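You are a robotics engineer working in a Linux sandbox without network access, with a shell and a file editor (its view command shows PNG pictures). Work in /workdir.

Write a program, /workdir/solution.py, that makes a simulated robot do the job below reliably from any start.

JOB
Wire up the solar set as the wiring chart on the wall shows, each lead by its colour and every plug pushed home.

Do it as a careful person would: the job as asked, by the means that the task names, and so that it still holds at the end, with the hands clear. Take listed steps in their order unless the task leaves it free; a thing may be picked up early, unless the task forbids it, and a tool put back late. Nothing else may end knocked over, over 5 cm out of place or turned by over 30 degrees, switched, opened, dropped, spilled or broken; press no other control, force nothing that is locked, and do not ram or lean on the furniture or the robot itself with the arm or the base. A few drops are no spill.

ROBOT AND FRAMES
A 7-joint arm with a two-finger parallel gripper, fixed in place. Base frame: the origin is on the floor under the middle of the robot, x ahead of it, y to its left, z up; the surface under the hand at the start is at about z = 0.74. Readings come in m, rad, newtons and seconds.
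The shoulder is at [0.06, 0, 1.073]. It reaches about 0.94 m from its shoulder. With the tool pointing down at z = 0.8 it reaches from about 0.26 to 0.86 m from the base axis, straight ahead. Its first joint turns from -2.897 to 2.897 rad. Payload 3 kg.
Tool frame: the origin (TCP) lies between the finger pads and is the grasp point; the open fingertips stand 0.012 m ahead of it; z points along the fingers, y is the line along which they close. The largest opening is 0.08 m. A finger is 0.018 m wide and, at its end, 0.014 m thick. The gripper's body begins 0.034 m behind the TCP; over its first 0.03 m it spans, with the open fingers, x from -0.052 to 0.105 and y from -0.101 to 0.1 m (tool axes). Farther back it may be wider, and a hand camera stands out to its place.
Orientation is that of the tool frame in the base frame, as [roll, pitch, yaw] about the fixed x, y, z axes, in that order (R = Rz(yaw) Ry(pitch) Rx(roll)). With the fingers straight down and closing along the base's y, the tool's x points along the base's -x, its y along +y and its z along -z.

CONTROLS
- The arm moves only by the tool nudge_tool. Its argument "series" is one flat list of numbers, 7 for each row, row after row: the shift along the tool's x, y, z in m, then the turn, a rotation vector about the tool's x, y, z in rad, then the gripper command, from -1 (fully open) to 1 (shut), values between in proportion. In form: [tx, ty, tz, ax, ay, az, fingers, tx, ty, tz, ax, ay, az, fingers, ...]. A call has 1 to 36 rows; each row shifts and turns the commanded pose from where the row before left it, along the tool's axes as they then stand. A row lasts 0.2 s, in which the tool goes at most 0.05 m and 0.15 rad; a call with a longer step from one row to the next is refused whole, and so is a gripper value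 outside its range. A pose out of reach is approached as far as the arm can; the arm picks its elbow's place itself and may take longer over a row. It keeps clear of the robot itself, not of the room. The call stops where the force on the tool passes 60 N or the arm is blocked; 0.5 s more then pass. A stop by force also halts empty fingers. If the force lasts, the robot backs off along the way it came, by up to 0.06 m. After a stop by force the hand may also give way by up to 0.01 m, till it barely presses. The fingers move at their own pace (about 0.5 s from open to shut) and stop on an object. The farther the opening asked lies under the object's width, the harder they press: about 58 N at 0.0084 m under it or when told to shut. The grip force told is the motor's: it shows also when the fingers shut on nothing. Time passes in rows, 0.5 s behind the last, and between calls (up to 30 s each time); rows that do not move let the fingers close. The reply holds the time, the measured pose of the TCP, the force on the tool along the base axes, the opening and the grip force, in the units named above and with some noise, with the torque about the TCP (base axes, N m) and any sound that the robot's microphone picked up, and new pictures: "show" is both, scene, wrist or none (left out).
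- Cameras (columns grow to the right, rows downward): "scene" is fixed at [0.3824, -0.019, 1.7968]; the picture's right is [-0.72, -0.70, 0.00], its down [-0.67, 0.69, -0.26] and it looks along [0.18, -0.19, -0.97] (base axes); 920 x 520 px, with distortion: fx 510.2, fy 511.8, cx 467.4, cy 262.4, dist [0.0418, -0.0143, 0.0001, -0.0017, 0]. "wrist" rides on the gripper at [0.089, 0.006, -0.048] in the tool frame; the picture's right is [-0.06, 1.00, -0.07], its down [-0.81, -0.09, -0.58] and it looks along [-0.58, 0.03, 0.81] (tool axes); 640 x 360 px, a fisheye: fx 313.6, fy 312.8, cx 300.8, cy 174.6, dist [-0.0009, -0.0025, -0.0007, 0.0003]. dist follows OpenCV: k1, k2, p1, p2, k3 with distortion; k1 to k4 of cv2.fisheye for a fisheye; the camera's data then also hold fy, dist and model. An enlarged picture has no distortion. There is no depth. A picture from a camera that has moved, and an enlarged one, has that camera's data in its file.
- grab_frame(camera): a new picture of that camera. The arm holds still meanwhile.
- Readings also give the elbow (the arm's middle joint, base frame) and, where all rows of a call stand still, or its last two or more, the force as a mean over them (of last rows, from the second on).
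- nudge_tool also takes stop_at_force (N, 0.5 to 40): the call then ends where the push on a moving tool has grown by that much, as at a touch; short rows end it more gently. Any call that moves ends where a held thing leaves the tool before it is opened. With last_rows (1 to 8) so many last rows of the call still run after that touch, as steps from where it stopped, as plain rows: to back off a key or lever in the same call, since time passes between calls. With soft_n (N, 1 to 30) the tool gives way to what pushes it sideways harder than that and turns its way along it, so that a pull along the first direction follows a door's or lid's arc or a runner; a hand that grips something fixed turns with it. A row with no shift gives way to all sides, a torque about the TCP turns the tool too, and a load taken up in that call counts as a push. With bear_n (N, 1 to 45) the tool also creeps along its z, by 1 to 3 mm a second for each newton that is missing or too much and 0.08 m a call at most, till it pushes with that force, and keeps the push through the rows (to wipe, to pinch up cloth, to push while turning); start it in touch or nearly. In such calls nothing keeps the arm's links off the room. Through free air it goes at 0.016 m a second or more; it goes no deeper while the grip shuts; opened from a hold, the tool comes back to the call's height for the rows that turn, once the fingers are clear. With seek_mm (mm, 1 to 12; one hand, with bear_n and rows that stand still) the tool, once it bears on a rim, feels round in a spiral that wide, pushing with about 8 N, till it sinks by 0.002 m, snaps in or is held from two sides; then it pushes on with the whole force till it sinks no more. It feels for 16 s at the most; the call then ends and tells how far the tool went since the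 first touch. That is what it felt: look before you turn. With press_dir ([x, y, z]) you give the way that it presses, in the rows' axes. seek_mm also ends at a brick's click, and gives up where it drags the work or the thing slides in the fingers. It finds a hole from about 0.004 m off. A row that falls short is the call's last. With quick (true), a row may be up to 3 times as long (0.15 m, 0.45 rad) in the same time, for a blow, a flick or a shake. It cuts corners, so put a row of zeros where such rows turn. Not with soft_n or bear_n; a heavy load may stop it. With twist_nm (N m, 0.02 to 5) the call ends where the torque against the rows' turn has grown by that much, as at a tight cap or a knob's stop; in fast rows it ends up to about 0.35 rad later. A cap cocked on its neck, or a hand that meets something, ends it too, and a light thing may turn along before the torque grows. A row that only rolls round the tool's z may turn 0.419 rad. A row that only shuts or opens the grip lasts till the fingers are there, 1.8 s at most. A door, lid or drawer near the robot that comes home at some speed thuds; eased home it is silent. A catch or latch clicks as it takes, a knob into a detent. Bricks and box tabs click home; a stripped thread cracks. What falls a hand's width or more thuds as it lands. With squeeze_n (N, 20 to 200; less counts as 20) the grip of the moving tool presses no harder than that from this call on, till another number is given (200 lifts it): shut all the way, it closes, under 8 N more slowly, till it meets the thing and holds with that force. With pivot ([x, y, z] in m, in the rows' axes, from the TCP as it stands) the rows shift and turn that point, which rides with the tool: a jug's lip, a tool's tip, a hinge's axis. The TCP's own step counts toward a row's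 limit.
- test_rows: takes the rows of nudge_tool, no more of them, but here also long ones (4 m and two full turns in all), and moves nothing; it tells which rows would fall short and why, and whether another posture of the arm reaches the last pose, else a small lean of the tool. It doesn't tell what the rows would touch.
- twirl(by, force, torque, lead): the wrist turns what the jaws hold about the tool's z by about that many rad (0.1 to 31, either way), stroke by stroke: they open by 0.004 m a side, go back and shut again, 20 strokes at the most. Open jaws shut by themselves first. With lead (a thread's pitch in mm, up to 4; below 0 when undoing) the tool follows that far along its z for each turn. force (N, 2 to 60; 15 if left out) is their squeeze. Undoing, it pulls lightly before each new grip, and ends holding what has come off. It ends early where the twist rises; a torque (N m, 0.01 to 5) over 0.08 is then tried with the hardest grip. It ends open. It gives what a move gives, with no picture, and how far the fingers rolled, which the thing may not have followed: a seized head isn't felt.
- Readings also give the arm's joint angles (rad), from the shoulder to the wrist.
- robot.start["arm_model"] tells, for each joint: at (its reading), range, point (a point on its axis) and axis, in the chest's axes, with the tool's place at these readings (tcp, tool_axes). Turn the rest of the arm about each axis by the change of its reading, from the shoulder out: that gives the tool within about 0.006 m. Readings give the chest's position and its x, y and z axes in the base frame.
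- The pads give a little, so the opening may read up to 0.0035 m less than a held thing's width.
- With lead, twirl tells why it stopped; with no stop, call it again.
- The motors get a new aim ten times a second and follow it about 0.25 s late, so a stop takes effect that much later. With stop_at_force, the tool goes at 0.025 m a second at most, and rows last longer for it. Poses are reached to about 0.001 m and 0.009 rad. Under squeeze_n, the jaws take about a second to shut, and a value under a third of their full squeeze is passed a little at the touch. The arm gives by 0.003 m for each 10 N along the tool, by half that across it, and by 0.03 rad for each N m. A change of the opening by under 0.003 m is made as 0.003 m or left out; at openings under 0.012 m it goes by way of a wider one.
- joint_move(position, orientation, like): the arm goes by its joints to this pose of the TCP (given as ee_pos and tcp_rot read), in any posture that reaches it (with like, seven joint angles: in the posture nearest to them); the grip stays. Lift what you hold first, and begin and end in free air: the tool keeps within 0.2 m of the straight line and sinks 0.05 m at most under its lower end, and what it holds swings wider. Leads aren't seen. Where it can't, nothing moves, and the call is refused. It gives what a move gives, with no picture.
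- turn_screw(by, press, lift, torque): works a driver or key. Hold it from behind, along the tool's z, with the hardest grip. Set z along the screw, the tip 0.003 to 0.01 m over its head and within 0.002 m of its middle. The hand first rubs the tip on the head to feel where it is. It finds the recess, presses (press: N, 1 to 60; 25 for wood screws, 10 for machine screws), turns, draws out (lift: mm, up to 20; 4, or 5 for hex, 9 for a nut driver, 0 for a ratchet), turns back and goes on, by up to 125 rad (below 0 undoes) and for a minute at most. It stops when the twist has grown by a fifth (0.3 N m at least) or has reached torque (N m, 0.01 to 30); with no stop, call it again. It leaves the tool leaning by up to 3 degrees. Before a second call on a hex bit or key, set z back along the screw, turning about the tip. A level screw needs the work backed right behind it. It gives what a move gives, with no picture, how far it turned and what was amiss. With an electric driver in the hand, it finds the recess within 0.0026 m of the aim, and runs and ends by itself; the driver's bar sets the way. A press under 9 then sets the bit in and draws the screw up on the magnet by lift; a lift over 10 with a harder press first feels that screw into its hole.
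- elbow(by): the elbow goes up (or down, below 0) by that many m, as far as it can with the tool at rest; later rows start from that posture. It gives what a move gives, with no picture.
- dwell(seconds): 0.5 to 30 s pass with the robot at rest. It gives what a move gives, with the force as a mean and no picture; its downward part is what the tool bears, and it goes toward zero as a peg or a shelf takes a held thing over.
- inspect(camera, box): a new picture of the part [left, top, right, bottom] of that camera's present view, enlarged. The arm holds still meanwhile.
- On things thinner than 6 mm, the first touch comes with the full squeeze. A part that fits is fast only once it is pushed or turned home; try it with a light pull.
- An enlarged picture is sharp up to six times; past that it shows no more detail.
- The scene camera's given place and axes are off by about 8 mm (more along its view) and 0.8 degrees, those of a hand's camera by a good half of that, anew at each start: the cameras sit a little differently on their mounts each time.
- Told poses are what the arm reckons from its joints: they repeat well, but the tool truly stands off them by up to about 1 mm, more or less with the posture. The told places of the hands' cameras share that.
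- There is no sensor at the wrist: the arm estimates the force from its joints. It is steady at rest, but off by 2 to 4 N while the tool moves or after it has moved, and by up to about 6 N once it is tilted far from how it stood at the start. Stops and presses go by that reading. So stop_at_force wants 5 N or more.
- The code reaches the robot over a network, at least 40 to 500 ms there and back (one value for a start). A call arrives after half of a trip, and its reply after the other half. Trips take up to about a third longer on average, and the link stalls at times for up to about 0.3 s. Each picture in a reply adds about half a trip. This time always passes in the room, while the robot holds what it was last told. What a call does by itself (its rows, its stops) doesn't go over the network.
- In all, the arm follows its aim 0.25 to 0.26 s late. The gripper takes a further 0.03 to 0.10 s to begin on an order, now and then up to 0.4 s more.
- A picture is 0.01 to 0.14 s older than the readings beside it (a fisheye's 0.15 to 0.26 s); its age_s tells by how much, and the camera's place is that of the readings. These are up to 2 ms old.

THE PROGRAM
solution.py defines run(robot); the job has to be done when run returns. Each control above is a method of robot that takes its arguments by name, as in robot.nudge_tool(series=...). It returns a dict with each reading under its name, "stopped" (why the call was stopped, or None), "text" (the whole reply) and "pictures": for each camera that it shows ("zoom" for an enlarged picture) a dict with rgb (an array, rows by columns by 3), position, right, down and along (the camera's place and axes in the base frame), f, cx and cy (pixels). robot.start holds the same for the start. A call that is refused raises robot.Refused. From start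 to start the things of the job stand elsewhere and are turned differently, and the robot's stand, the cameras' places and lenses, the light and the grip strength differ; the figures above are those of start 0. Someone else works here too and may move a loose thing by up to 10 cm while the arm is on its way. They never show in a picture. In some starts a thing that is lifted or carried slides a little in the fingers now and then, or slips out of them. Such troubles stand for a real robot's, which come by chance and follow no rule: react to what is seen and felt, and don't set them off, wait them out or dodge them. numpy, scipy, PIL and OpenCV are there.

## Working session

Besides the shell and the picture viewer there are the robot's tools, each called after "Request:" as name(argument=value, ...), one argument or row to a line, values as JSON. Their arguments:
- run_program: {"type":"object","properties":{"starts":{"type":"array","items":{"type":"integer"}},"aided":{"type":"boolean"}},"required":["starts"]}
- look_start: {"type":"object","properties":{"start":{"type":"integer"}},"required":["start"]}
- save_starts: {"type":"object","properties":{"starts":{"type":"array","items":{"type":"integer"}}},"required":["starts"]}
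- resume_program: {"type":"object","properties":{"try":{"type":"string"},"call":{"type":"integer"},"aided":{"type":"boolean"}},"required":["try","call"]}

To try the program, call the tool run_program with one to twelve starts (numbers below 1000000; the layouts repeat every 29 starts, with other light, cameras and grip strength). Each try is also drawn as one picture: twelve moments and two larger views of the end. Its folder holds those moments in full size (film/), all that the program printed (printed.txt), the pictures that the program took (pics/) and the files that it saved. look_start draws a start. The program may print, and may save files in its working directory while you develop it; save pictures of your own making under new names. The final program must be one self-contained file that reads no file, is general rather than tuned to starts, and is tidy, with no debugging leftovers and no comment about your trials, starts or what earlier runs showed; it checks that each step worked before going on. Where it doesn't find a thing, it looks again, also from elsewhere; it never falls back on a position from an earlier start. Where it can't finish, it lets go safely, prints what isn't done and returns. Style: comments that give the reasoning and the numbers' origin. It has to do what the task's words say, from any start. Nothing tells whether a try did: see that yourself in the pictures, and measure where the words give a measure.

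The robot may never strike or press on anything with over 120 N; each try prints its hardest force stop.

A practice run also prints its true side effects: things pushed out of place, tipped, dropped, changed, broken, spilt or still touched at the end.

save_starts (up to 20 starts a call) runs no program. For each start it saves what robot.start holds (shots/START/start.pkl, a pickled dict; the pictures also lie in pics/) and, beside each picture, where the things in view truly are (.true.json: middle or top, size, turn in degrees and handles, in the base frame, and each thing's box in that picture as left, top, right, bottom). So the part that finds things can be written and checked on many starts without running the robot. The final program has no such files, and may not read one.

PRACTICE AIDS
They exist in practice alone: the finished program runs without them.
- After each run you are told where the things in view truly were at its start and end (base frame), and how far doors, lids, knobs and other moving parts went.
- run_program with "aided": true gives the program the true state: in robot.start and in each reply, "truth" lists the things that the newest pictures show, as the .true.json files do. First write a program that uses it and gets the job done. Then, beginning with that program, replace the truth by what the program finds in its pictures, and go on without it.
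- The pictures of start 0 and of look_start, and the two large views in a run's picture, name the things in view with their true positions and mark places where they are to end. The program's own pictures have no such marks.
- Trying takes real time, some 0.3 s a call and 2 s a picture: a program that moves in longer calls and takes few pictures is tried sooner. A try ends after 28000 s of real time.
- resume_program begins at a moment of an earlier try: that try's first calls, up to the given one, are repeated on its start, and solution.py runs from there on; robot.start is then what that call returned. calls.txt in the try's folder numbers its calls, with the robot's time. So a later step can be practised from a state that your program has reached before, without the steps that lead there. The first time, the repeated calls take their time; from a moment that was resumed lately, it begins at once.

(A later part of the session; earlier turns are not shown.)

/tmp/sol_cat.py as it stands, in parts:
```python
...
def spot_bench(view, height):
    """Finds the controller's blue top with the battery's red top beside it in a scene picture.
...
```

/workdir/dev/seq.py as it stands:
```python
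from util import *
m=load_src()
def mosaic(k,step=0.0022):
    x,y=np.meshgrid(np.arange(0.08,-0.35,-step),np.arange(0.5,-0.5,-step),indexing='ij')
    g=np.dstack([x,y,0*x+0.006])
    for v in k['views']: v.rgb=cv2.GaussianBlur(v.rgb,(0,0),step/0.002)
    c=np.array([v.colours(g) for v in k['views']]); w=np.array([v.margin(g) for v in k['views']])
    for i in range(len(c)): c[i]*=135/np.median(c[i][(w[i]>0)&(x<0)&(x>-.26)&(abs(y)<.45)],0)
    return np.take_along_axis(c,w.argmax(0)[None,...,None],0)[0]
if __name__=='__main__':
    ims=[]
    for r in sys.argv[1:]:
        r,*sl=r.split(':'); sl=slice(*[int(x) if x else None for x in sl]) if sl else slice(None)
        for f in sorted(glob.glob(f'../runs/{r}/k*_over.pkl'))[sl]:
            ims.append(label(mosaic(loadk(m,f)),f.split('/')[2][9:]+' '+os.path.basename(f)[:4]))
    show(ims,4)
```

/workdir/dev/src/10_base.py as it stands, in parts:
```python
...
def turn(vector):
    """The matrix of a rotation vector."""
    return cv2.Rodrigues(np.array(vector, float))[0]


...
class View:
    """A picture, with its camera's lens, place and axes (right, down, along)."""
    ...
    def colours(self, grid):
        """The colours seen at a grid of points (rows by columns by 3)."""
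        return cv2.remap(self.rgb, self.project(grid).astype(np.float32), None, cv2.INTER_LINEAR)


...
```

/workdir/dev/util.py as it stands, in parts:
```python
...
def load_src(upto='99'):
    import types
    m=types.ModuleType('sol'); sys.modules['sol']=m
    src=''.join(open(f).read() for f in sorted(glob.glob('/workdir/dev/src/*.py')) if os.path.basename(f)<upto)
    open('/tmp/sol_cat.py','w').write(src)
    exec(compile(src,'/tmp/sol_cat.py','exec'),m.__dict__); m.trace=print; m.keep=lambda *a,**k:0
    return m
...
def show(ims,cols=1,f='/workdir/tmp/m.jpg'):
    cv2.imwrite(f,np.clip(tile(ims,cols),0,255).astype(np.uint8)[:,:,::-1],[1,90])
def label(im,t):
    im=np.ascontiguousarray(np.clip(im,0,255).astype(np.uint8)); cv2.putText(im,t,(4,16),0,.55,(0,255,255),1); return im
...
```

```bash
cd /workdir/runs/015_start15; grep -v "push\|^$" trace.txt | cut -c1-330 | tail -90
```

```text
  grip [-3.6 -0.2  0. ] open -1.5 roll 0 [1.88, 0.632, -0.077, 2.412, -0.171, -0.391, 0.138]
== k15 t=88 Y....... out [-0.6] y(-49,33,6,0.07) g(-132,301,34,0.14) g(-71,197,70,0.15) r(-231,-22,77,0.09) r(-71,-421,34,0.14) w(-63,-83,-16,0.09) w(-68,-257,-13,0.16)
plug_in yellow [-0.0495  0.0337] 7 -> 2
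  close [(array([-0.8, -0.1]), 0, 0.04)]
  SETBACK stopped in row 10: the force on the tool changed by as much as was asked; the commanded pose now lies on the row's line, as far along as the tool got [-0.0661  0.0303  0.0164] [-2.0649  1.6205  2.    ] 0.0242
== k17 t=109 Y....... out [-0.3] y(-49,33,7,0.07) g(-132,301,34,0.15) g(-71,197,71,0.15) r(-231,-22,76,0.09) r(-71,-421,35,0.14) w(-63,-83,-16,0.09) w(-68,-257,-13,0.15)
tug yellow end [-0.05   0.033] index 3 spot [-0.065  0.032] goal [-0.105  0.06 ] [ 7.  0. 10. -7.]
  tug grip [-0.0686  0.0324  0.0163] 0.0114
== k18 t=134 Y....... out [-0.2] y(-86,59,5,0.08) g(-132,301,34,0.15) g(-71,197,71,0.15) r(-231,-22,76,0.09) r(-70,-421,35,0.15) w(-63,-83,-16,0.10) w(-68,-257,-13,0.15)
plug_in yellow [-0.0862  0.0597] 6 -> 2
  close [(array([-0.3,  0.1]), -1, 0.03)]
  grip [-1.2 -0.  -0.3] open -1.3 roll 0 [0.932, 0.737, 0.466, 2.21, 0.541, -0.244, -0.962]
== k22 t=176 Y.Y..... out [-0.7, -0.2] g(-131,301,34,0.15) g(-71,197,70,0.15) r(-231,-22,76,0.09) r(-71,-421,34,0.15) w(-63,-83,-16,0.09) w(-68,-257,-14,0.16)
tug red end [-0.072 -0.421] index 29 spot [-0.203 -0.436] goal [-0.245 -0.22 ] [-46. -25.  28.  -3.]
  tug grip [-0.2044 -0.4327  0.0178] 0.0018
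== k23 t=212 Y.Y..... out [-0.5, -0.1] g(-131,302,34,0.15) g(-71,197,70,0.15) r(-229,-19,-2,0.08) r(-151,-324,-14,0.19) w(-62,-83,-16,0.09) w(-68,-257,-13,0.15)
plug_in red [-0.1516 -0.3248] -14 -> 7
  close [(array([-0.6,  0.5]), 0, 0.07)]
  grip [2.4 0.1 0. ] open 0.3 roll 0 [0.644, 0.89, 0.175, 1.693, 0.696, 0.185, -1.225]
== k27 t=258 Y.Y....R out [-0.3, 0.1, -1.2] g(-131,301,34,0.15) g(-71,197,71,0.15) r(-235,3,36,0.07) w(-63,-83,-16,0.09) w(-68,-257,-13,0.15)
plug_in red [-0.2353  0.0033] 37 -> 5
  close [(array([-0. ,  0.1]), 0, 0.03)]
  grip [-0.  -1.2  0. ] open -1.5 roll 0 [1.204, 0.463, -0.079, 2.374, 1.471, 0.456, -2.445]
== k31 t=304 Y.Y..R.R out [-0.8, -0.5, -0.8, -1.3] g(-131,302,34,0.14) g(-71,197,70,0.14) w(-62,-83,-16,0.08) w(-68,-257,-13,0.16)
tug green end [-0.072  0.197] index 13 spot [-0.095  0.138] goal [-0.125  0.1  ] [ 50. -25.  10.  11.]
  tug grip [-0.0996  0.1365  0.0161] 0.0026
== k32 t=330 Y.Y..R.R out [-0.9, 0.1, -0.6, -0.9] g(-133,296,38,0.14) g(-74,149,56,0.12) w(-63,-83,-16,0.08) w(-68,-257,-13,0.16)
tug green end [-0.074  0.149] index 5 spot [-0.088  0.129] goal [-0.125 -0.16 ] [ 53. -25.  28. -53.]
  tug grip [-0.0935  0.126   0.0176] 0.0021
== k33 t=366 Y.Y..R.R out [-0.8, -0.1, -0.8, -1.1] g(-51,94,23,0.08) g(-84,-150,2,0.13) w(-37,-125,-24,0.08) w(-70,-257,-2,0.16)
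plug_in green [-0.0842 -0.151 ] 2 -> 6
  close [(array([-0.7,  0.3]), 0, 0.03)]
  grip [-1.4 -0.5  0. ] open -1.3 roll 0 [0.763, 0.808, 0.316, 1.895, 0.702, 0.082, -1.323]
== k37 t=408 Y.Y..RGR out [-0.4, 0.5, -0.4, -1.3, -0.8] g(-56,78,30,0.11) w(-37,-125,-24,0.08) w(-70,-257,-3,0.20)
tug green end [-0.056  0.079] index 3 spot [-0.07   0.074] goal [-0.105  0.06 ] [ 34. -25.  10. -34.]
  tug grip [-0.074   0.0728  0.0161] 0.0114
== k38 t=432 Y.Y..RGR out [-0.6, -0.1, -0.8, -1.2, -0.8] g(-83,61,11,0.06) w(-37,-125,-24,0.08) w(-70,-257,-3,0.17)
plug_in green [-0.084   0.0618] 12 -> 4
  close [(array([-0.5, -0.2]), 0, 0.04)]
  grip [-1.6 -1.6 -0.3] open -1.3 roll 0 [0.88, 0.75, 0.536, 2.162, 0.756, -0.183, -1.297]
== k42 t=478 Y.Y.GRGR out [-0.7, 0.3, -0.8, -0.6, -1.0, -0.8] w(-37,-125,-24,0.08) w(-70,-257,-3,0.15)
tug white end [-0.038 -0.125] index 3 spot [-0.052 -0.12 ] goal [-0.205  0.16 ] [-27.  25.  28.  27.]
  tug grip [-0.0573 -0.1188  0.0177] 0.0112
  SETBACK stopped in row 5: the force on the tool changed by as much as was asked; the commanded pose now lies on the row's line, as far along as the tool got [-0.1121 -0.0122  0.0414] [ 3.6771 -4.4597  0.7   ] 0.0112
move: stopped in row 3: the force on the tool passed its limit at 76 N (the readings are from after the stop); the commanded pose is now the measured one [] [0.82, 0.426, 0.431, 2.258, 0.527, 0.028, -1.005]
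== k43 t=509 Y.Y.GRGR out [-0.8, -0.1, 0.8, -1.4, -1.4, -1.3] w(-65,-6,26,0.18) w(-35,-257,-18,0.13)
tug white end [-0.064 -0.005] index 53 spot [-0.122 -0.218] goal [-0.245  0.26 ] [131. 180.  28. 100.]
  tug grip [-0.1227 -0.2143  0.0179] 0.0
  SETBACK the cord was missed [-0.1227 -0.2143  0.0179] [-0.8264 -1.6436  0.25  ] 0.0
== k44 t=530 Y.Y.GRGR out [-0.6, 0.4, 1.3, -0.4, -0.9, -0.6] w(-66,-6,26,0.21) w(-33,-256,-20,0.13)
tug white end [-0.064 -0.005] index 57 spot [-0.105 -0.23 ] goal [-0.245  0.28 ] [149. 180.  10. 100.]
  tug grip [-0.1078 -0.2286  0.0165] 0.0026
  SETBACK stopped in row 8: the force on the tool changed by as much as was asked; the commanded pose now lies on the row's line, as far along as the tool got [-0.167  -0.0028  0.0411] [ 2.6014 -5.1022  0.7   ] 0.0026
move: stopped in row 3: the force on the tool passed its limit at 97 N (the readings are from after the stop); the commanded pose is now the measured one [] [0.904, 0.283, 0.255, 2.299, -0.051, 0.375, -0.515]
move: stopped in row 3: the force on the tool passed its limit at 85 N (the readings are from after the stop); the commanded pose is now the measured one [] [0.995, 0.267, 0.162, 2.211, -0.152, 0.559, -0.347]
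== k45 t=568 ........ out [] y(30,415,12,0.07) y(27,87,4,0.09) g(24,-17,-2,0.25) g(28,-204,-2,0.14) r(30,-26) r(28,-394,-1,0.15) w(-204,30) w(-62,29)
tug green end [ 0.027 -0.205] index 19 spot [-0.057 -0.167] goal [-0.185 -0.18 ] [-37.  25.  10.  30.]
  tug grip [-0.0605 -0.1591  0.0166] 0.0
  SETBACK the cord was missed [-0.0605 -0.1591  0.0166] [-1.5382  0.18    2.61  ] 0.0
== k46 t=590 y.y.grgr out [-0.5, -0.0, 1.1, 1.1, -0.7, -0.8] w(-76,38) w(-201,15)
press 0
== k47 t=615 Y.y.grgr out [-0.2, 0.4, 1.3, 1.2, -0.9, -0.4] w(-76,38) w(-201,16)
press 2
== k48 t=640 Y.Y.grgr out [-0.3, 0.9, 1.8, 1.7, -0.5, -0.2] w(-78,38) w(-201,14)
press 4
  SETBACK the plug did not go home [-0.1092 -0.0517  0.05  ] [-3.4778 -0.6364  1.    ] 0.0112
  HEARD pop
== k49 t=672 Y.Y..rgr out [-0.2, 0.5, 3.4, -0.4, 0.1] g(-72,-60) w(-190,70) w(-86,4,23,0.25)
press 5
  SETBACK the plug did not go home [-0.1096 -0.0943  0.051 ] [ 0.8446  1.4341 -0.9   ] 0.0114
  HEARD pop
== k50 t=706 Y.Y...gr out [-0.3, 0.4, -0.7, -0.0] g(-76,-56,-18,0.08) r(-92,-94,-4,0.09) w(-184,81) w(-86,4,23,0.27)
press 6
== k51 t=730 Y.Y...Gr out [-0.1, 1.0, -0.6, 0.3] g(-77,-56,-19,0.08) r(-92,-94,-4,0.09) w(-186,78) w(-86,4,23,0.26)
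press 7
== k52 t=756 Y.Y...GR out [-0.2, 0.8, -0.8, 0.1] g(-76,-56,-19,0.08) r(-92,-94,-4,0.09) w(-186,78) w(-86,4,23,0.25)
plug_in green [-0.0768 -0.0563] -19 -> 4
  close [(array([-0.4,  0.2]), 0, 0.06)]
  grip [-0.9 -0.3  0.1] open -1.0 roll 0 [1.121, 0.744, 0.059, 2.112, 0.103, -0.201, -0.148]
== k56 t=800 Y.Y.G.GR out [-0.2, 0.3, 0.6, -0.9, -0.1] r(-80,-91,-10,0.08) w(-192,66) w(-86,3,25,0.37)
tug red end [-0.08  -0.091] index 1 spot [-0.085 -0.091] goal [-0.165 -0.06 ] [-6.  0. 10.  6.]
  tug grip [-0.0907 -0.0905  0.0158] 0.0114
== k57 t=828 Y.Y.G.GR out [-0.3, 0.7, 0.4, -1.1, -0.2] r(-151,-57,19,0.11) w(-195,61) w(-86,4,25,0.36)
plug_in red [-0.1512 -0.0578] 20 -> 5
  close [(array([-1. ,  0.2]), 1, 0.03)]
  grip [-0.6  1.   0.4] open -1.0 roll 0 [0.878, 0.621, 0.258, 2.136, 1.248, 0.215, -2.044]
== k61 t=872 Y.Y.GRGR out [-0.3, 0.3, 0.6, 0.4, -0.6, 0.1] w(-199,52) w(-86,4,-144,0.39)
tug white end [-0.2    0.053] index 1 spot [-0.198  0.057] goal [-0.205  0.2  ] [-117.    0.   10.   29.]
  tug grip [-0.1963  0.0606  0.0164] 0.0021
== k62 t=904 Y.Y.GRGR out [-0.2, 0.7, 0.6, 0.1, -1.0, 0.1] w(-102,149,-59,0.15) w(-158,23,-37,0.10)
```

```bash
cd /workdir/runs/015_start15; ls | head -20; grep -n "passed its limit\|stopped" calls.txt | tail -20 | cut -c1-250; head -3 calls.txt | cut -c1-300; awk '$0 ~ /^ *[0-9]/' calls.txt | wc -l; cat printed.txt; cd /workdir/dev; python seq.py 015_start15:12:20
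```

```text
calls.txt
film
film.png
k001_survey.pkl
k002_survey.pkl
k003_survey.pkl
k004_survey.pkl
k005_survey.pkl
k006_survey.pkl
k007_survey.pkl
k008_survey.pkl
k009_survey.pkl
k010_survey.pkl
k011_over.pkl
k012_close.pkl
k013_held.pkl
k014_held.pkl
k015_over.pkl
k016_close.pkl
k017_over.pkl
1 1.0 s nudge_tool
2 5.0 s joint_move
3 6.0 s nudge_tool
604
home 6 fails 7
```

View /workdir/tmp/m.jpg

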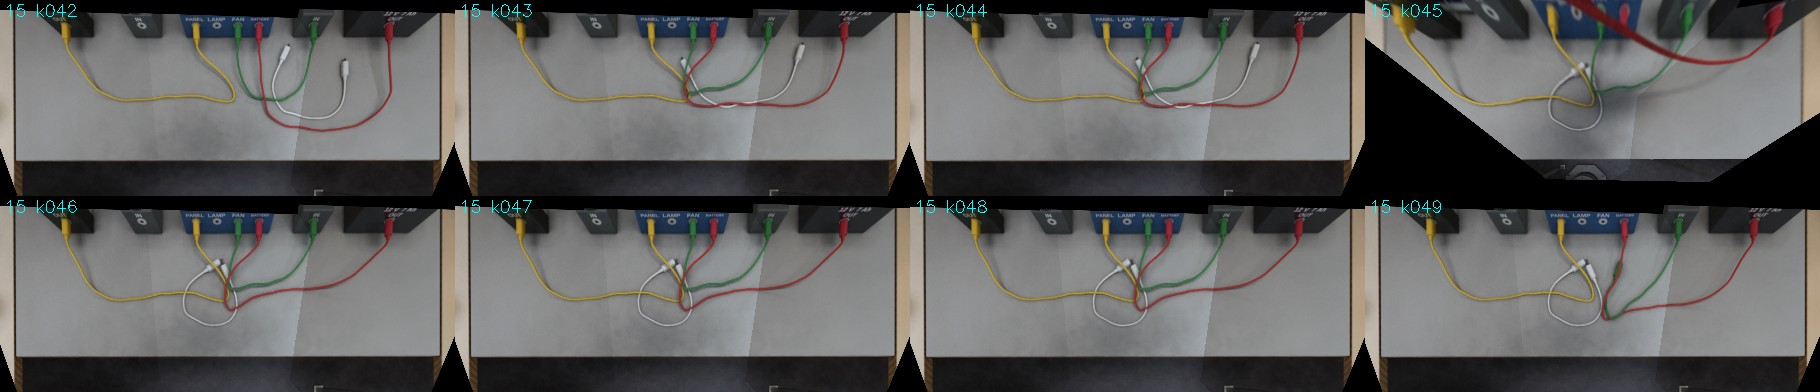

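```bash
cd /workdir/runs/015_start23; grep -v "push\|^$" trace.txt | cut -c1-330 | tail -32; cd /workdir/dev; python seq.py 015_start23
```

```text
== k26 t=270 Y....R.R out [-1.1, -0.3, -1.5] y(-94,55,3,0.08) g(-23,329,47,0.08) g(10,98) w(-125,-165,46,0.16) w(-29,-353,29,0.18)
plug_in yellow [-0.0941  0.0554] 3 -> 2
  close [(array([-0.7,  0.4]), 0, 0.04)]
  grip [-0.8 -0.3  1.2] open -1.0 roll 0 [0.534, 0.698, 0.23, 2.29, 0.213, -0.323, -0.389]
== k30 t=310 Y.Y..R.R out [-0.8, -0.7, -0.3, -1.6] g(-24,329,47,0.08) g(10,98) w(-125,-165,45,0.16) w(-29,-353,29,0.17)
plug_in white [-0.1257 -0.165 ] 45 -> 1
  close [(array([-0.8, -0.5]), 3, 0.1)]
  grip [ 1.5 -0.1  1. ] open -1.0 roll 0 [0.091, 0.728, 0.209, 1.932, 0.735, 0.522, -2.046]
test_rows: would fall short: row 1, 2 (row 1: joint 5, 6 at its end (1 is at the shoulder); short by 0.013 m and 0.017 rad; another posture of the arm reaches the last pose) [0.702, 0.845, 0.478, 1.433, 2.293, -0.576, -2.346]
test_rows: would fall short: row 1 (row 1: joint 5, 6 at its end (1 is at the shoulder); short by 0.013 m and 0.017 rad; another posture of the arm reaches the last pose) [0.702, 0.845, 0.478, 1.433, 2.293, -0.576, -2.346]
test_rows: would fall short: row 1, 2 (row 1: joint 5, 6 at its end (1 is at the shoulder); short by 0.013 m and 0.017 rad; another posture of the arm reaches the last pose) [0.702, 0.845, 0.478, 1.433, 2.293, -0.576, -2.346]
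move: None ['out of reach, approached as far as the arm can: row 2 (row 2: joint 5, 6 at its end (1 is at the shoulder); short by 0.013 m and 0.017 rad)'] [0.918, 0.717, 0.096, 1.374, 2.862, -0.574, -2.77]
== k34 t=372 YWY..R.R out [-0.8, -0.3, -0.7, -0.2, -1.3] g(-24,329,47,0.08) g(10,98) w(-146,-76,-58,0.11)
tug white end [-0.145 -0.077] index 9 spot [-0.168 -0.038] goal [-0.165  0.02 ] [-65.   0.  10.  65.]
  tug grip [-0.1687 -0.0353  0.0172] 0.0027
== k35 t=400 YWY..R.R out [-0.8, -0.6, -0.7, -0.1, -1.3] g(-24,329,47,0.08) g(10,98) w(-117,17,-1,0.10)
plug_in white [-0.1175  0.018 ] -2 -> 3
  close [(array([-0.8,  0.1]), 0, 0.1)]
  SETBACK stopped in row 10: the force on the tool changed by as much as was asked; the commanded pose now lies on the row's line, as far along as the tool got [-0.1331  0.0161  0.0178] [-0.9835  0.5768  4.4   ] 0.0238
== k37 t=421 YWY..R.R out [-0.8, 0.0, -0.8, -0.3, -1.2] g(-24,329,47,0.08) g(10,98) w(-117,17,-2,0.10)
tug white end [-0.118  0.018] index 3 spot [-0.133  0.018] goal [-0.185  0.02 ] [-5.  0. 10.  5.]
  tug grip [-0.1379  0.0168  0.0175] 0.0118
== k38 t=448 YWY..R.R out [-0.8, 0.0, -0.7, -0.1, -1.2] g(-24,329,47,0.08) g(10,98) w(-163,15,-24,0.11)
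plug_in white [-0.1632  0.0158] -25 -> 3
  close [(array([-0.3,  0.1]), -1, 0.13)]
  grip [-1.7  1.2  1.2] open -0.8 roll 0 [0.01, 0.644, 0.543, 2.255, -2.082, 0.382, 2.068]
== k42 t=492 YWYW.R.R out [-1.2, -0.8, -0.7, -0.5, -0.3, -1.5] g(-23,329,47,0.09) g(10,98)
tug green end [0.009 0.098] index 31 spot [-0.089  0.2  ] goal [-0.245 -0.08 ] [-71.   0.  10. 100.]
  tug grip [-0.0916  0.2041  0.0171] 0.003
== k43 t=533 YWYW.R.R out [-0.7, -0.7, -0.3, 0.2, -0.1, -1.1] g(-323,30) g(-344,2)
== k44 t=538 YWYW.R.R out [-1.0, -0.6, -0.8, -0.7, -0.9, -1.1] g(-324,121) g(-344,93)
== k45 t=542 YWYW.R.R out [-0.3, -1.5, -0.7, 0.0, 0.1, -0.9] g(-324,-60) g(-345,-87)
```

View /workdir/tmp/m.jpg

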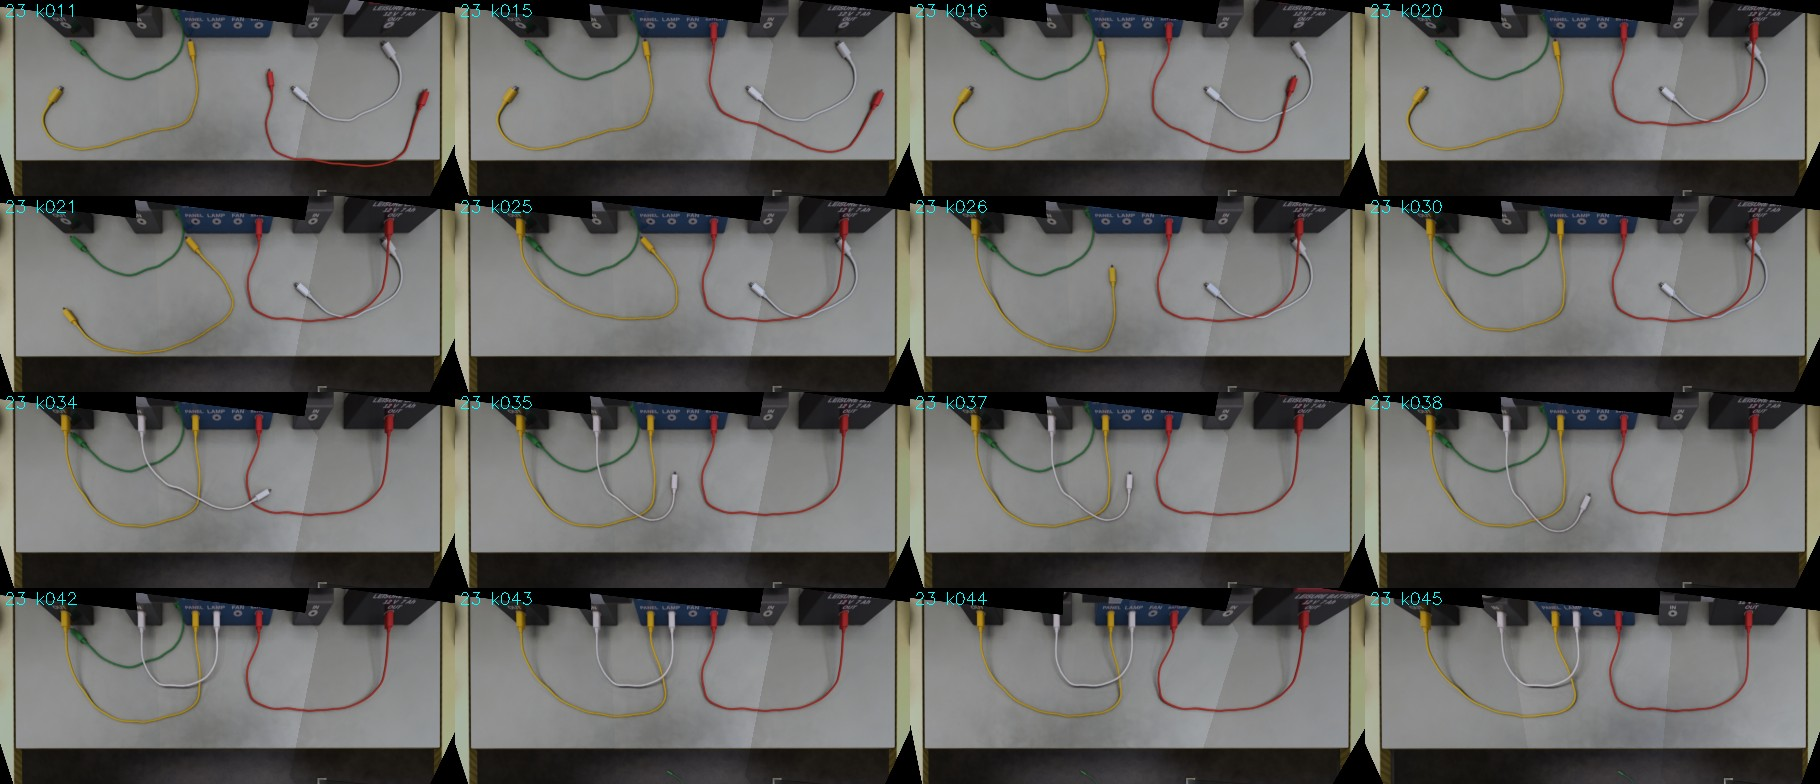

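```bash
cd /workdir/runs/015_start28; grep -v "push\|^$" trace.txt | cut -c1-330 | tail -32; cd /workdir/dev; python seq.py 015_start28
```

```text
  tug grip [-0.0711  0.1029  0.023 ] 0.0084
move: stopped in row 4: the held thing left the tool; the commanded pose is now the measured one [] [0.611, 0.614, 0.038, 2.114, -0.166, 0.241, 0.264]
  SETBACK stopped in row 4: the held thing left the tool; the commanded pose is now the measured one [-0.0796  0.0245  0.0406] [2.6923 2.965  0.9   ] 0.0
== k30 t=309 Y.Y..R.R out [-0.0, 1.2, 0.3, -0.2] g(-124,305,59,0.07) g(-51,30,-9,0.08) w(-17,-130,-41,0.08) w(-117,-292)
tug white end [-0.018 -0.131] index 31 spot [-0.15  -0.133] goal [-0.205  0.08 ] [  54.   25.   10. -100.]
  tug grip [-0.1524 -0.1373  0.0156] 0.0021
== k31 t=347 Y.Y..R.R out [0.3, 2.1, 0.7, 0.2] g(-125,304,59,0.07) g(-51,30,-9,0.08) w(-204,69) w(-182,-62,-32,0.34)
tug white end [-0.205  0.07 ] index 1 spot [-0.2    0.069] goal [-0.125  0.2  ] [173. 180.  10.  66.]
  tug grip [-0.2051  0.0689  0.0158] 0.0023
== k32 t=379 Y.Y..R.R out [-0.1, 1.2, 0.2, -0.4] g(-123,308,40,0.11) g(-51,39,-24,0.09) w(-82,136) w(-181,101)
tug white end [-0.083  0.137] index 7 spot [-0.092  0.103] goal [-0.245  0.18 ] [ 62. -25.  10. -77.]
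  tug grip [-0.097   0.0996  0.0156] 0.0015
== k33 t=414 Y.Y..RwR out [-0.2, 1.3, 0.3, 22.3, -0.0] g(-123,308,42,0.10) w(-2,47,6,0.29) w(-85,-176)
press 6
  SETBACK the plug did not go home [-0.1107 -0.1752  0.0504] [ 2.1223  0.5619 -1.5   ] 0.0
== k34 t=446 Y.Y..R.R out [-0.6, 1.0, 0.3, -0.7] g(-122,308,41,0.10) g(-50,38,-23,0.10) w(-52,-128,-139,0.14) w(-4,-145)
tug green end [-0.05   0.039] index 63 spot [-0.153  0.282] goal [-0.245 -0.28 ] [-139.  155.   28. -100.]
  tug grip [-0.1569  0.2794  0.0169] 0.0011
== k35 t=495 Y.Y..R.R out [-0.2, 1.6, 0.4, -0.4] g(-133,-19,40,0.10) g(-227,-307,-61,0.08) w(-53,-128,-139,0.15) w(-2,-145)
plug_in green [-0.1337 -0.0198] 40 -> 4
  close [(array([-0. , -0.3]), 1, 0.04)]
  grip [-0.8  0.1  0.1] open -1.6 roll 0 [0.309, 0.607, 0.248, 2.185, 1.25, 0.279, -2.201]
== k39 t=538 Y.Y.GR.R out [-0.6, 1.4, -0.1, 0.6, -0.1] g(-205,-236,-81,0.08) w(-53,-128,-140,0.13) w(-3,-143)
tug green end [-0.206 -0.237] index 29 spot [-0.18  -0.111] goal [-0.105 -0.08 ] [-156.  155.   10.   33.]
  tug grip [-0.1854 -0.1125  0.0155] 0.0021
== k40 t=567 Y.Y.GR.R out [-0.4, 1.2, -0.6, 0.2, -0.6] g(-88,-131,12,0.12) w(-52,-128,-138,0.12) w(-1,-145)
plug_in green [-0.0887 -0.1317] 12 -> 6
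  close [(array([ 0., -0.]), 1, 0.04)]
  grip [-0.3  0.5  0.3] open -1.6 roll 0 [0.056, 0.761, 0.412, 2.025, 0.967, 0.038, -1.672]
== k44 t=608 Y.Y.GRGR out [-0.0, 1.4, 0.6, 0.6, -0.7, -0.2] w(-53,-128,-139,0.16) w(-3,-144)
== k45 t=613 Y.Y.GRGR out [0.7, 1.5, 0.0, 0.5, -0.5, 0.0] w(-53,-128,-139,0.21) w(11,-140)
== k46 t=618 Y.Y.GRGR out [-0.3, 1.0, 0.2, 0.8, -0.3, 0.1] w(-53,-128,-140,0.14) w(-8,-135,-85,0.18)
```

View /workdir/tmp/m.jpg

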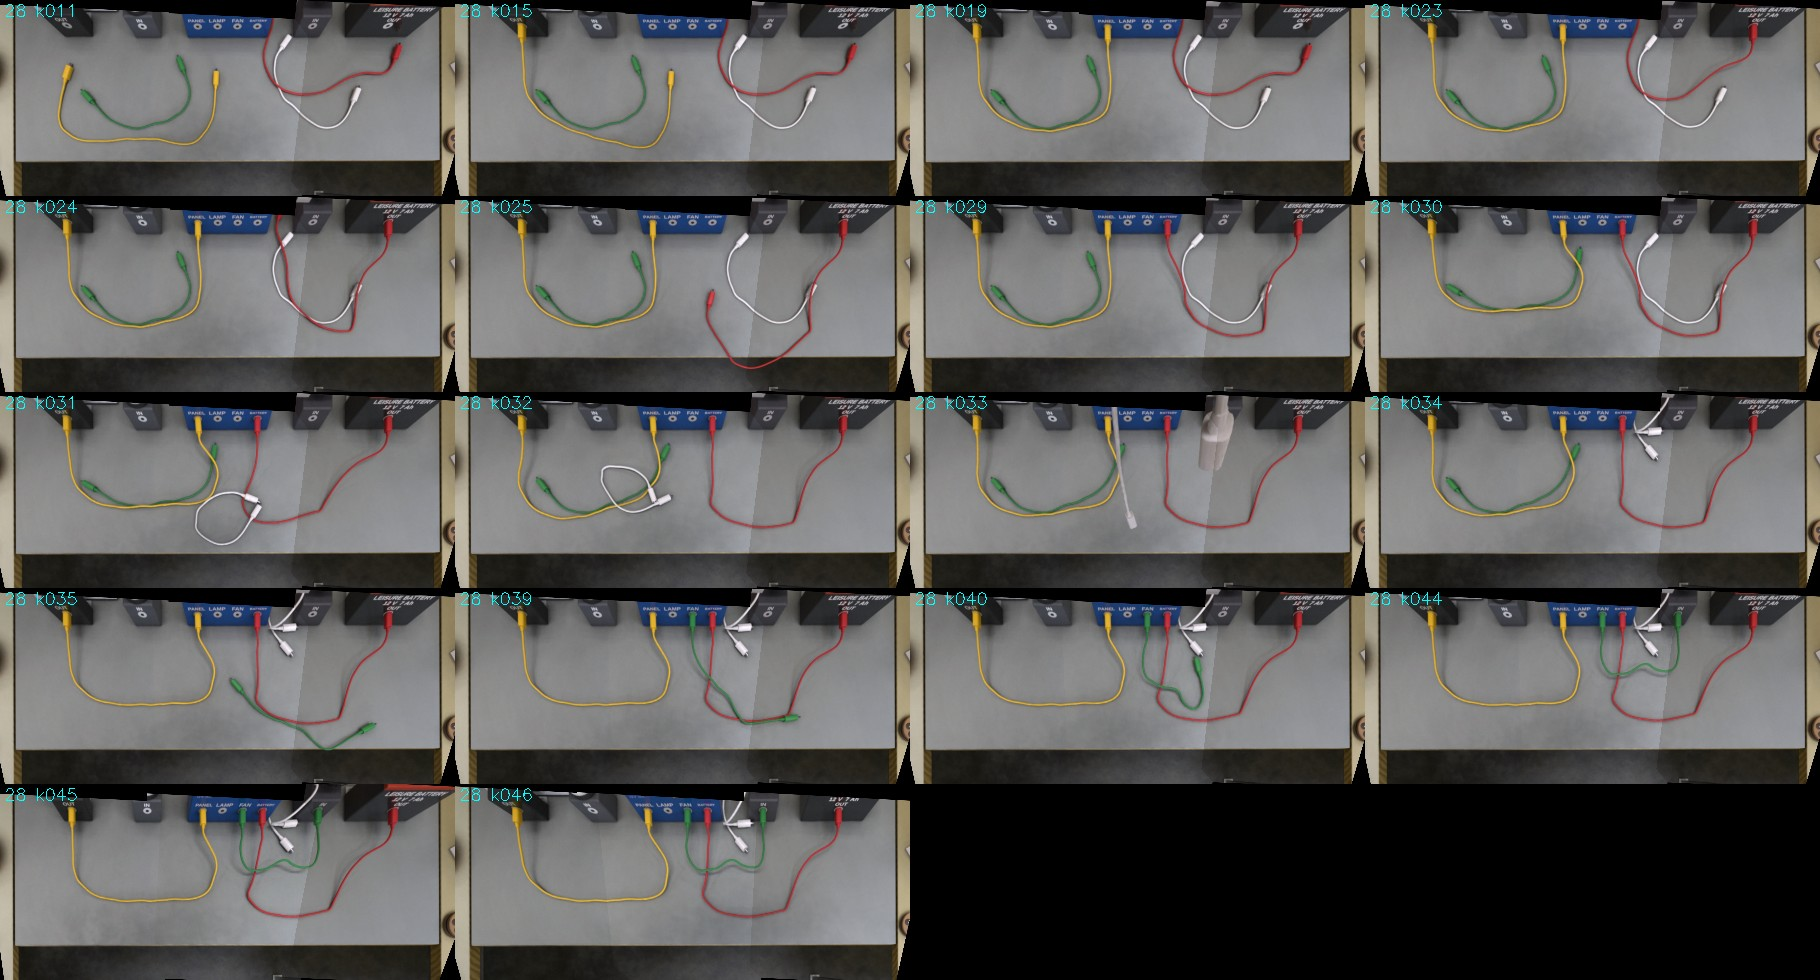

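```bash
cd /workdir/dev; cat util.py; ls; ls ../shots | wc -l; ls ../shots/3 ../shots/3/pics; python -c "
import json
t=json.load(open('../shots/3/pics/000_scene.true.json'))
print(json.dumps(t)[:3000])"
```

```text
import json,glob,pickle,sys,os
import numpy as np, cv2
np.set_printoptions(precision=4,suppress=True,linewidth=170)
def loadp(f):
    f=f.replace('.png','').replace('.json','')
    p=json.load(open(f+'.json')); p['rgb']=cv2.imread(f+'.png')[:,:,::-1].copy(); return p
def load_src(upto='99'):
    import types
    m=types.ModuleType('sol'); sys.modules['sol']=m
    src=''.join(open(f).read() for f in sorted(glob.glob('/workdir/dev/src/*.py')) if os.path.basename(f)<upto)
    open('/tmp/sol_cat.py','w').write(src)
    exec(compile(src,'/tmp/sol_cat.py','exec'),m.__dict__); m.trace=print; m.keep=lambda *a,**k:0
    return m
def unpack(m,v):
    if isinstance(v,list): return [unpack(m,x) for x in v]
    if isinstance(v,tuple) and len(v)==2 and isinstance(v[0],str) and isinstance(v[1],dict):
        o=object.__new__(getattr(m,v[0])); o.__dict__.update(v[1])
        if v[0]=='View': o.rgb=cv2.imdecode(o.rgb,1).astype(np.float32)
        return o
    return v
def loadk(m,f): return {k:unpack(m,v) for k,v in pickle.load(open(f,'rb')).items()}
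def tile(ims,cols):
    h=max(i.shape[0] for i in ims); w=max(i.shape[1] for i in ims)
    ims=[np.pad(i,((0,h-i.shape[0]),(0,w-i.shape[1]),(0,0))) for i in ims]
    while len(ims)%cols: ims.append(np.zeros_like(ims[0]))
    return np.vstack([np.hstack(ims[i:i+cols]) for i in range(0,len(ims),cols)])
def show(ims,cols=1,f='/workdir/tmp/m.jpg'):
    cv2.imwrite(f,np.clip(tile(ims,cols),0,255).astype(np.uint8)[:,:,::-1],[1,90])
def label(im,t):
    im=np.ascontiguousarray(np.clip(im,0,255).astype(np.uint8)); cv2.putText(im,t,(4,16),0,.55,(0,255,255),1); return im
RGB=dict(yellow=(255,255,0),green=(0,255,0),red=(255,0,0),white=(0,200,255))
def draw_plan(m,P,plugs={},cords={},zoom=1,masks=True):
    im=np.clip(P.relative*130,0,255).astype(np.uint8)
    im[~P.seen]//=2
    im=cv2.resize(im,None,fx=zoom,fy=zoom,interpolation=cv2.INTER_LINEAR)
    px=lambda p:tuple(int(round(v)) for v in (((p-P.grid[0,0])[1::-1]/P.step+.5)*zoom-.5))
    if masks:
        for c,k in P.masks.items():
            k=cv2.resize(k.astype(np.uint8),im.shape[1::-1],interpolation=cv2.INTER_NEAREST)
            cv2.drawContours(im,cv2.findContours(k,cv2.RETR_LIST,cv2.CHAIN_APPROX_NONE)[0],-1,RGB[c],1)
    for c,L in cords.items():
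        if L is not None:
            for p in L: cv2.circle(im,px(p),1,(0,0,0),-1)
    for c,pl in plugs.items():
        for p in pl:
            cv2.line(im,px(p.middle),px(p.middle+m.level(p.heading)*.035),(255,0,255),1); cv2.circle(im,px(p.middle),2,(0,0,255),-1)
    return np.ascontiguousarray(im[::-1,::-1])
ba0.py
bench.pkl
build.sh
coarse.py
ex1.py
ex2.py
ex3.py
ex4.py
ex5.py
ex6.py
ex7.py
ex8.py
held.py
lib0.py
mont.py
rep.py
seq.py
src
summ.py
t1.py
t2.py
t3.py
t4.py
t5.py
t6.py
util.py
x_survey.npy
x_surveyz.npy
29
../shots/3:
pics
start.pkl

../shots/3/pics:
000_scene.json
000_scene.png
000_scene.true.json
000_wrist.json
000_wrist.png
000_wrist.true.json
{"time_s": 0.0, "things": [{"name": "yellow lead", "centre": [0.364, 0.381, 0.75], "corners": [[0.236, 0.587, 0.754], [0.457, 0.254, 0.753], [0.535, 0.317, 0.754], [0.236, 0.587, 0.754]], "top_z": 0.754, "box": [348, 195, 467, 329]}, {"name": "yellow plug", "centre": [0.234, 0.611, 0.754], "size": [0.014, 0.014, 0.052], "yaw": 4.0, "tilt": 90, "foot_top_z": [0.747, 0.761], "box": [346, 176, 352, 196]}, {"name": "yellow plug", "centre": [0.533, 0.34, 0.754], "size": [0.014, 0.014, 0.052], "yaw": 6.0, "tilt": 90, "foot_top_z": [0.746, 0.761], "box": [462, 281, 469, 302]}, {"name": "red lead", "centre": [0.507, 0.294, 0.749], "corners": [[0.577, 0.174, 0.749], [0.691, 0.188, 0.754], [0.508, 0.48, 0.754], [0.413, 0.394, 0.749]], "top_z": 0.754, "box": [416, 236, 531, 365]}, {"name": "red plug", "centre": [0.715, 0.186, 0.754], "size": [0.014, 0.014, 0.052], "yaw": -93.0, "tilt": 90, "foot_top_z": [0.747, 0.761], "box": [531, 354, 554, 361]}, {"name": "red plug", "centre": [0.529, 0.492, 0.754], "size": [0.014, 0.014, 0.052], "yaw": -61.0, "tilt": 90, "foot_top_z": [0.747, 0.761], "box": [454, 226, 474, 237]}, {"name":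 "white lead", "centre": [0.686, 0.148, 0.751], "corners": [[0.629, 0.132, 0.752], [0.741, 0.119, 0.749], [0.758, 0.202, 0.754], [0.629, 0.223, 0.754]], "top_z": 0.754, "box": [499, 342, 565, 393]}, {"name": "white plug", "centre": [0.639, 0.245, 0.754], "size": [0.014, 0.014, 0.052], "yaw": -23.0, "tilt": 89, "foot_top_z": [0.747, 0.761], "box": [505, 321, 515, 342]}, {"name": "white plug", "centre": [0.753, 0.225, 0.754], "size": [0.014, 0.014, 0.052], "yaw": 11.0, "tilt": 90, "foot_top_z": [0.747, 0.761], "box": [554, 330, 563, 352]}, {"name": "green lead", "centre": [0.357, 0.512, 0.753], "corners": [[0.305, 0.509, 0.757], [0.392, 0.464, 0.749], [0.446, 0.536, 0.754], [0.331, 0.603, 0.754]], "top_z": 0.76, "box": [372, 189, 432, 244]}, {"name": "green plug", "centre": [0.457, 0.558, 0.754], "size": [0.014, 0.014, 0.052], "yaw": -26.0, "tilt": 90, "foot_top_z": [0.747, 0.761], "box": [430, 197, 441, 215]}, {"name": "green plug", "centre": [0.351, 0.616, 0.754], "size": [0.014, 0.014, 0.052], "yaw": -59.0, "tilt": 90, "foot_top_z": [0.747, 0.761], "box": [385, 179, 404, 190]}]}
```

```bash
cd /workdir/dev; cat > lay.py <<'E'
from util import *
m=load_src()
ims=[]
for s in map(int,sys.argv[1:]):
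    st=pickle.load(open(f'../shots/{s}/start.pkl','rb'))
    v=m.View(st['pictures']['scene'])
    sc,o,h=m.spot_bench(v,0.74)
    step=0.0026
    x,y=np.meshgrid(np.arange(0.1,-0.33,-step),np.arange(0.49,-0.49,-step),indexing='ij')
    g=np.dstack([x,y,0*x+0.01])@m.turn(h*m.UP).T+o
    c=v.colours(g); c*=140/np.median(c[50:130],(0,1))
    b=(-o)@m.turn(h*m.UP)
    ims.append(label(c,f'{s} base {b[0]:.2f} {b[1]:.2f} h{h/m.DEG:.0f}'))
show(ims,5)
E
python lay.py $(seq 0 28)
```

```text
(no output)
```

View /workdir/tmp/m.jpg

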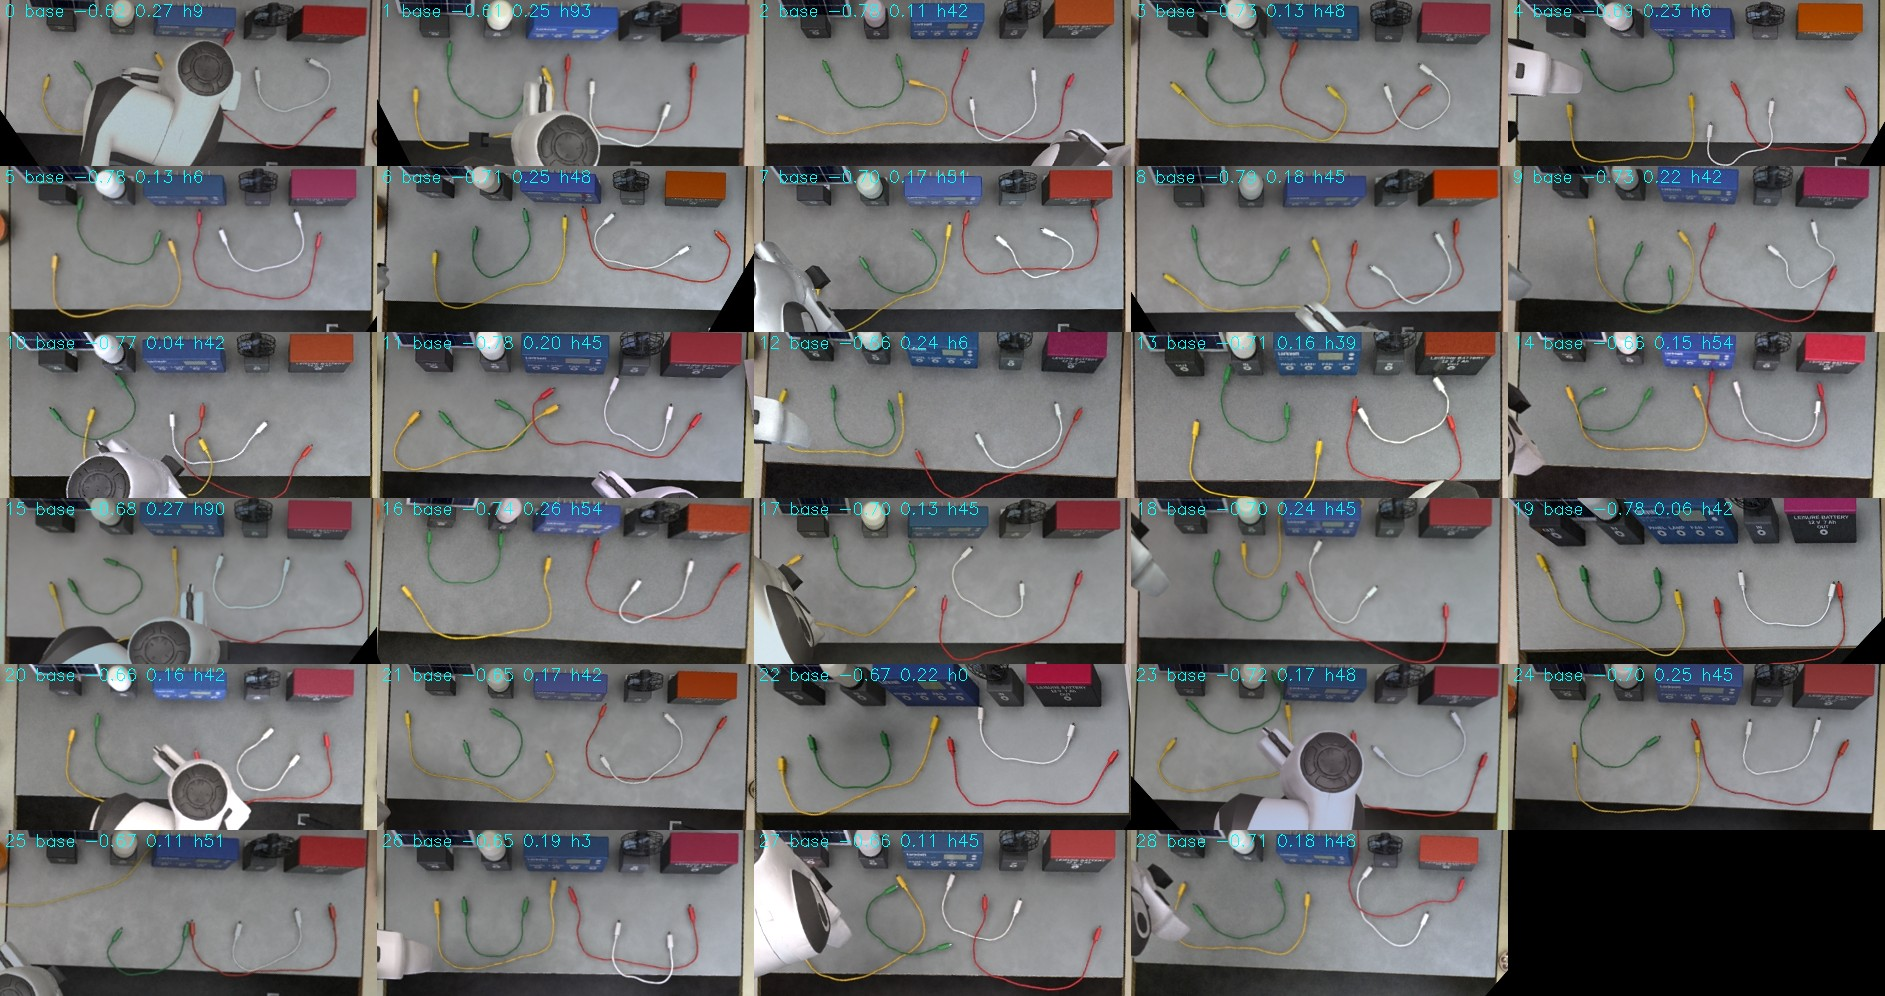

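Request:
save_starts(
  starts=[29,30,31,32,33,58,59,60,61,62,87,88,89,90,91,44,52,57,40,45],
)

```text
shots/29: start.pkl, pics/000_scene.true.json, pics/000_wrist.true.json
shots/30: start.pkl, pics/000_scene.true.json, pics/000_wrist.true.json
shots/31: start.pkl, 
shots/32: start.pkl, pics/000_scene.true.json, pics/000_wrist.true.json
shots/33: start.pkl, pics/000_scene.true.json, pics/000_wrist.true.json
shots/58: start.pkl, pics/000_scene.true.json, pics/000_wrist.true.json
shots/59: start.pkl, pics/000_scene.true.json, pics/000_wrist.true.json
shots/60: start.pkl, pics/000_scene.true.json, pics/000_wrist.true.json
shots/61: start.pkl, pics/000_scene.true.json, pics/000_wrist.true.json
shots/62: start.pkl, pics/000_scene.true.json, pics/000_wrist.true.json
shots/87: start.pkl, pics/000_scene.true.json, pics/000_wrist.true.json
shots/88: start.pkl, pics/000_scene.true.json, pics/000_wrist.true.json
shots/89: start.pkl, pics/000_scene.true.json, pics/000_wrist.true.json
shots/90: start.pkl, pics/000_scene.true.json, pics/000_wrist.true.json
shots/91: start.pkl, pics/000_scene.true.json, pics/000_wrist.true.json
shots/44: start.pkl, pics/000_scene.true.json, pics/000_wrist.true.json
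shots/52: start.pkl, pics/000_scene.true.json, pics/000_wrist.true.json
shots/57: start.pkl, pics/000_scene.true.json, pics/000_wrist.true.json
shots/40: start.pkl, pics/000_scene.true.json, pics/000_wrist.true.json
shots/45: start.pkl, pics/000_scene.true.json, pics/000_wrist.true.json
```

```bash
cd /workdir/dev; python lay.py 0 1 2 3 4 29 30 31 32 33 58 59 60 61 62 87 88 89 90 91 15 23 28 11 16 44 52 57 40 45; ls ../runs/015_start8/pics | head -30
```

```text
000_scene.json
000_scene.png
000_wrist.json
000_wrist.png
007_wrist.json
007_wrist.png
011_wrist.json
011_wrist.png
015_wrist.json
015_wrist.png
018_wrist.json
018_wrist.png
022_wrist.json
022_wrist.png
025_wrist.json
025_wrist.png
029_wrist.json
029_wrist.png
033_wrist.json
033_wrist.png
037_wrist.json
037_wrist.png
041_wrist.json
041_wrist.png
045_zoom.json
045_zoom.png
048_zoom.json
048_zoom.png
049_zoom.json
049_zoom.png
```

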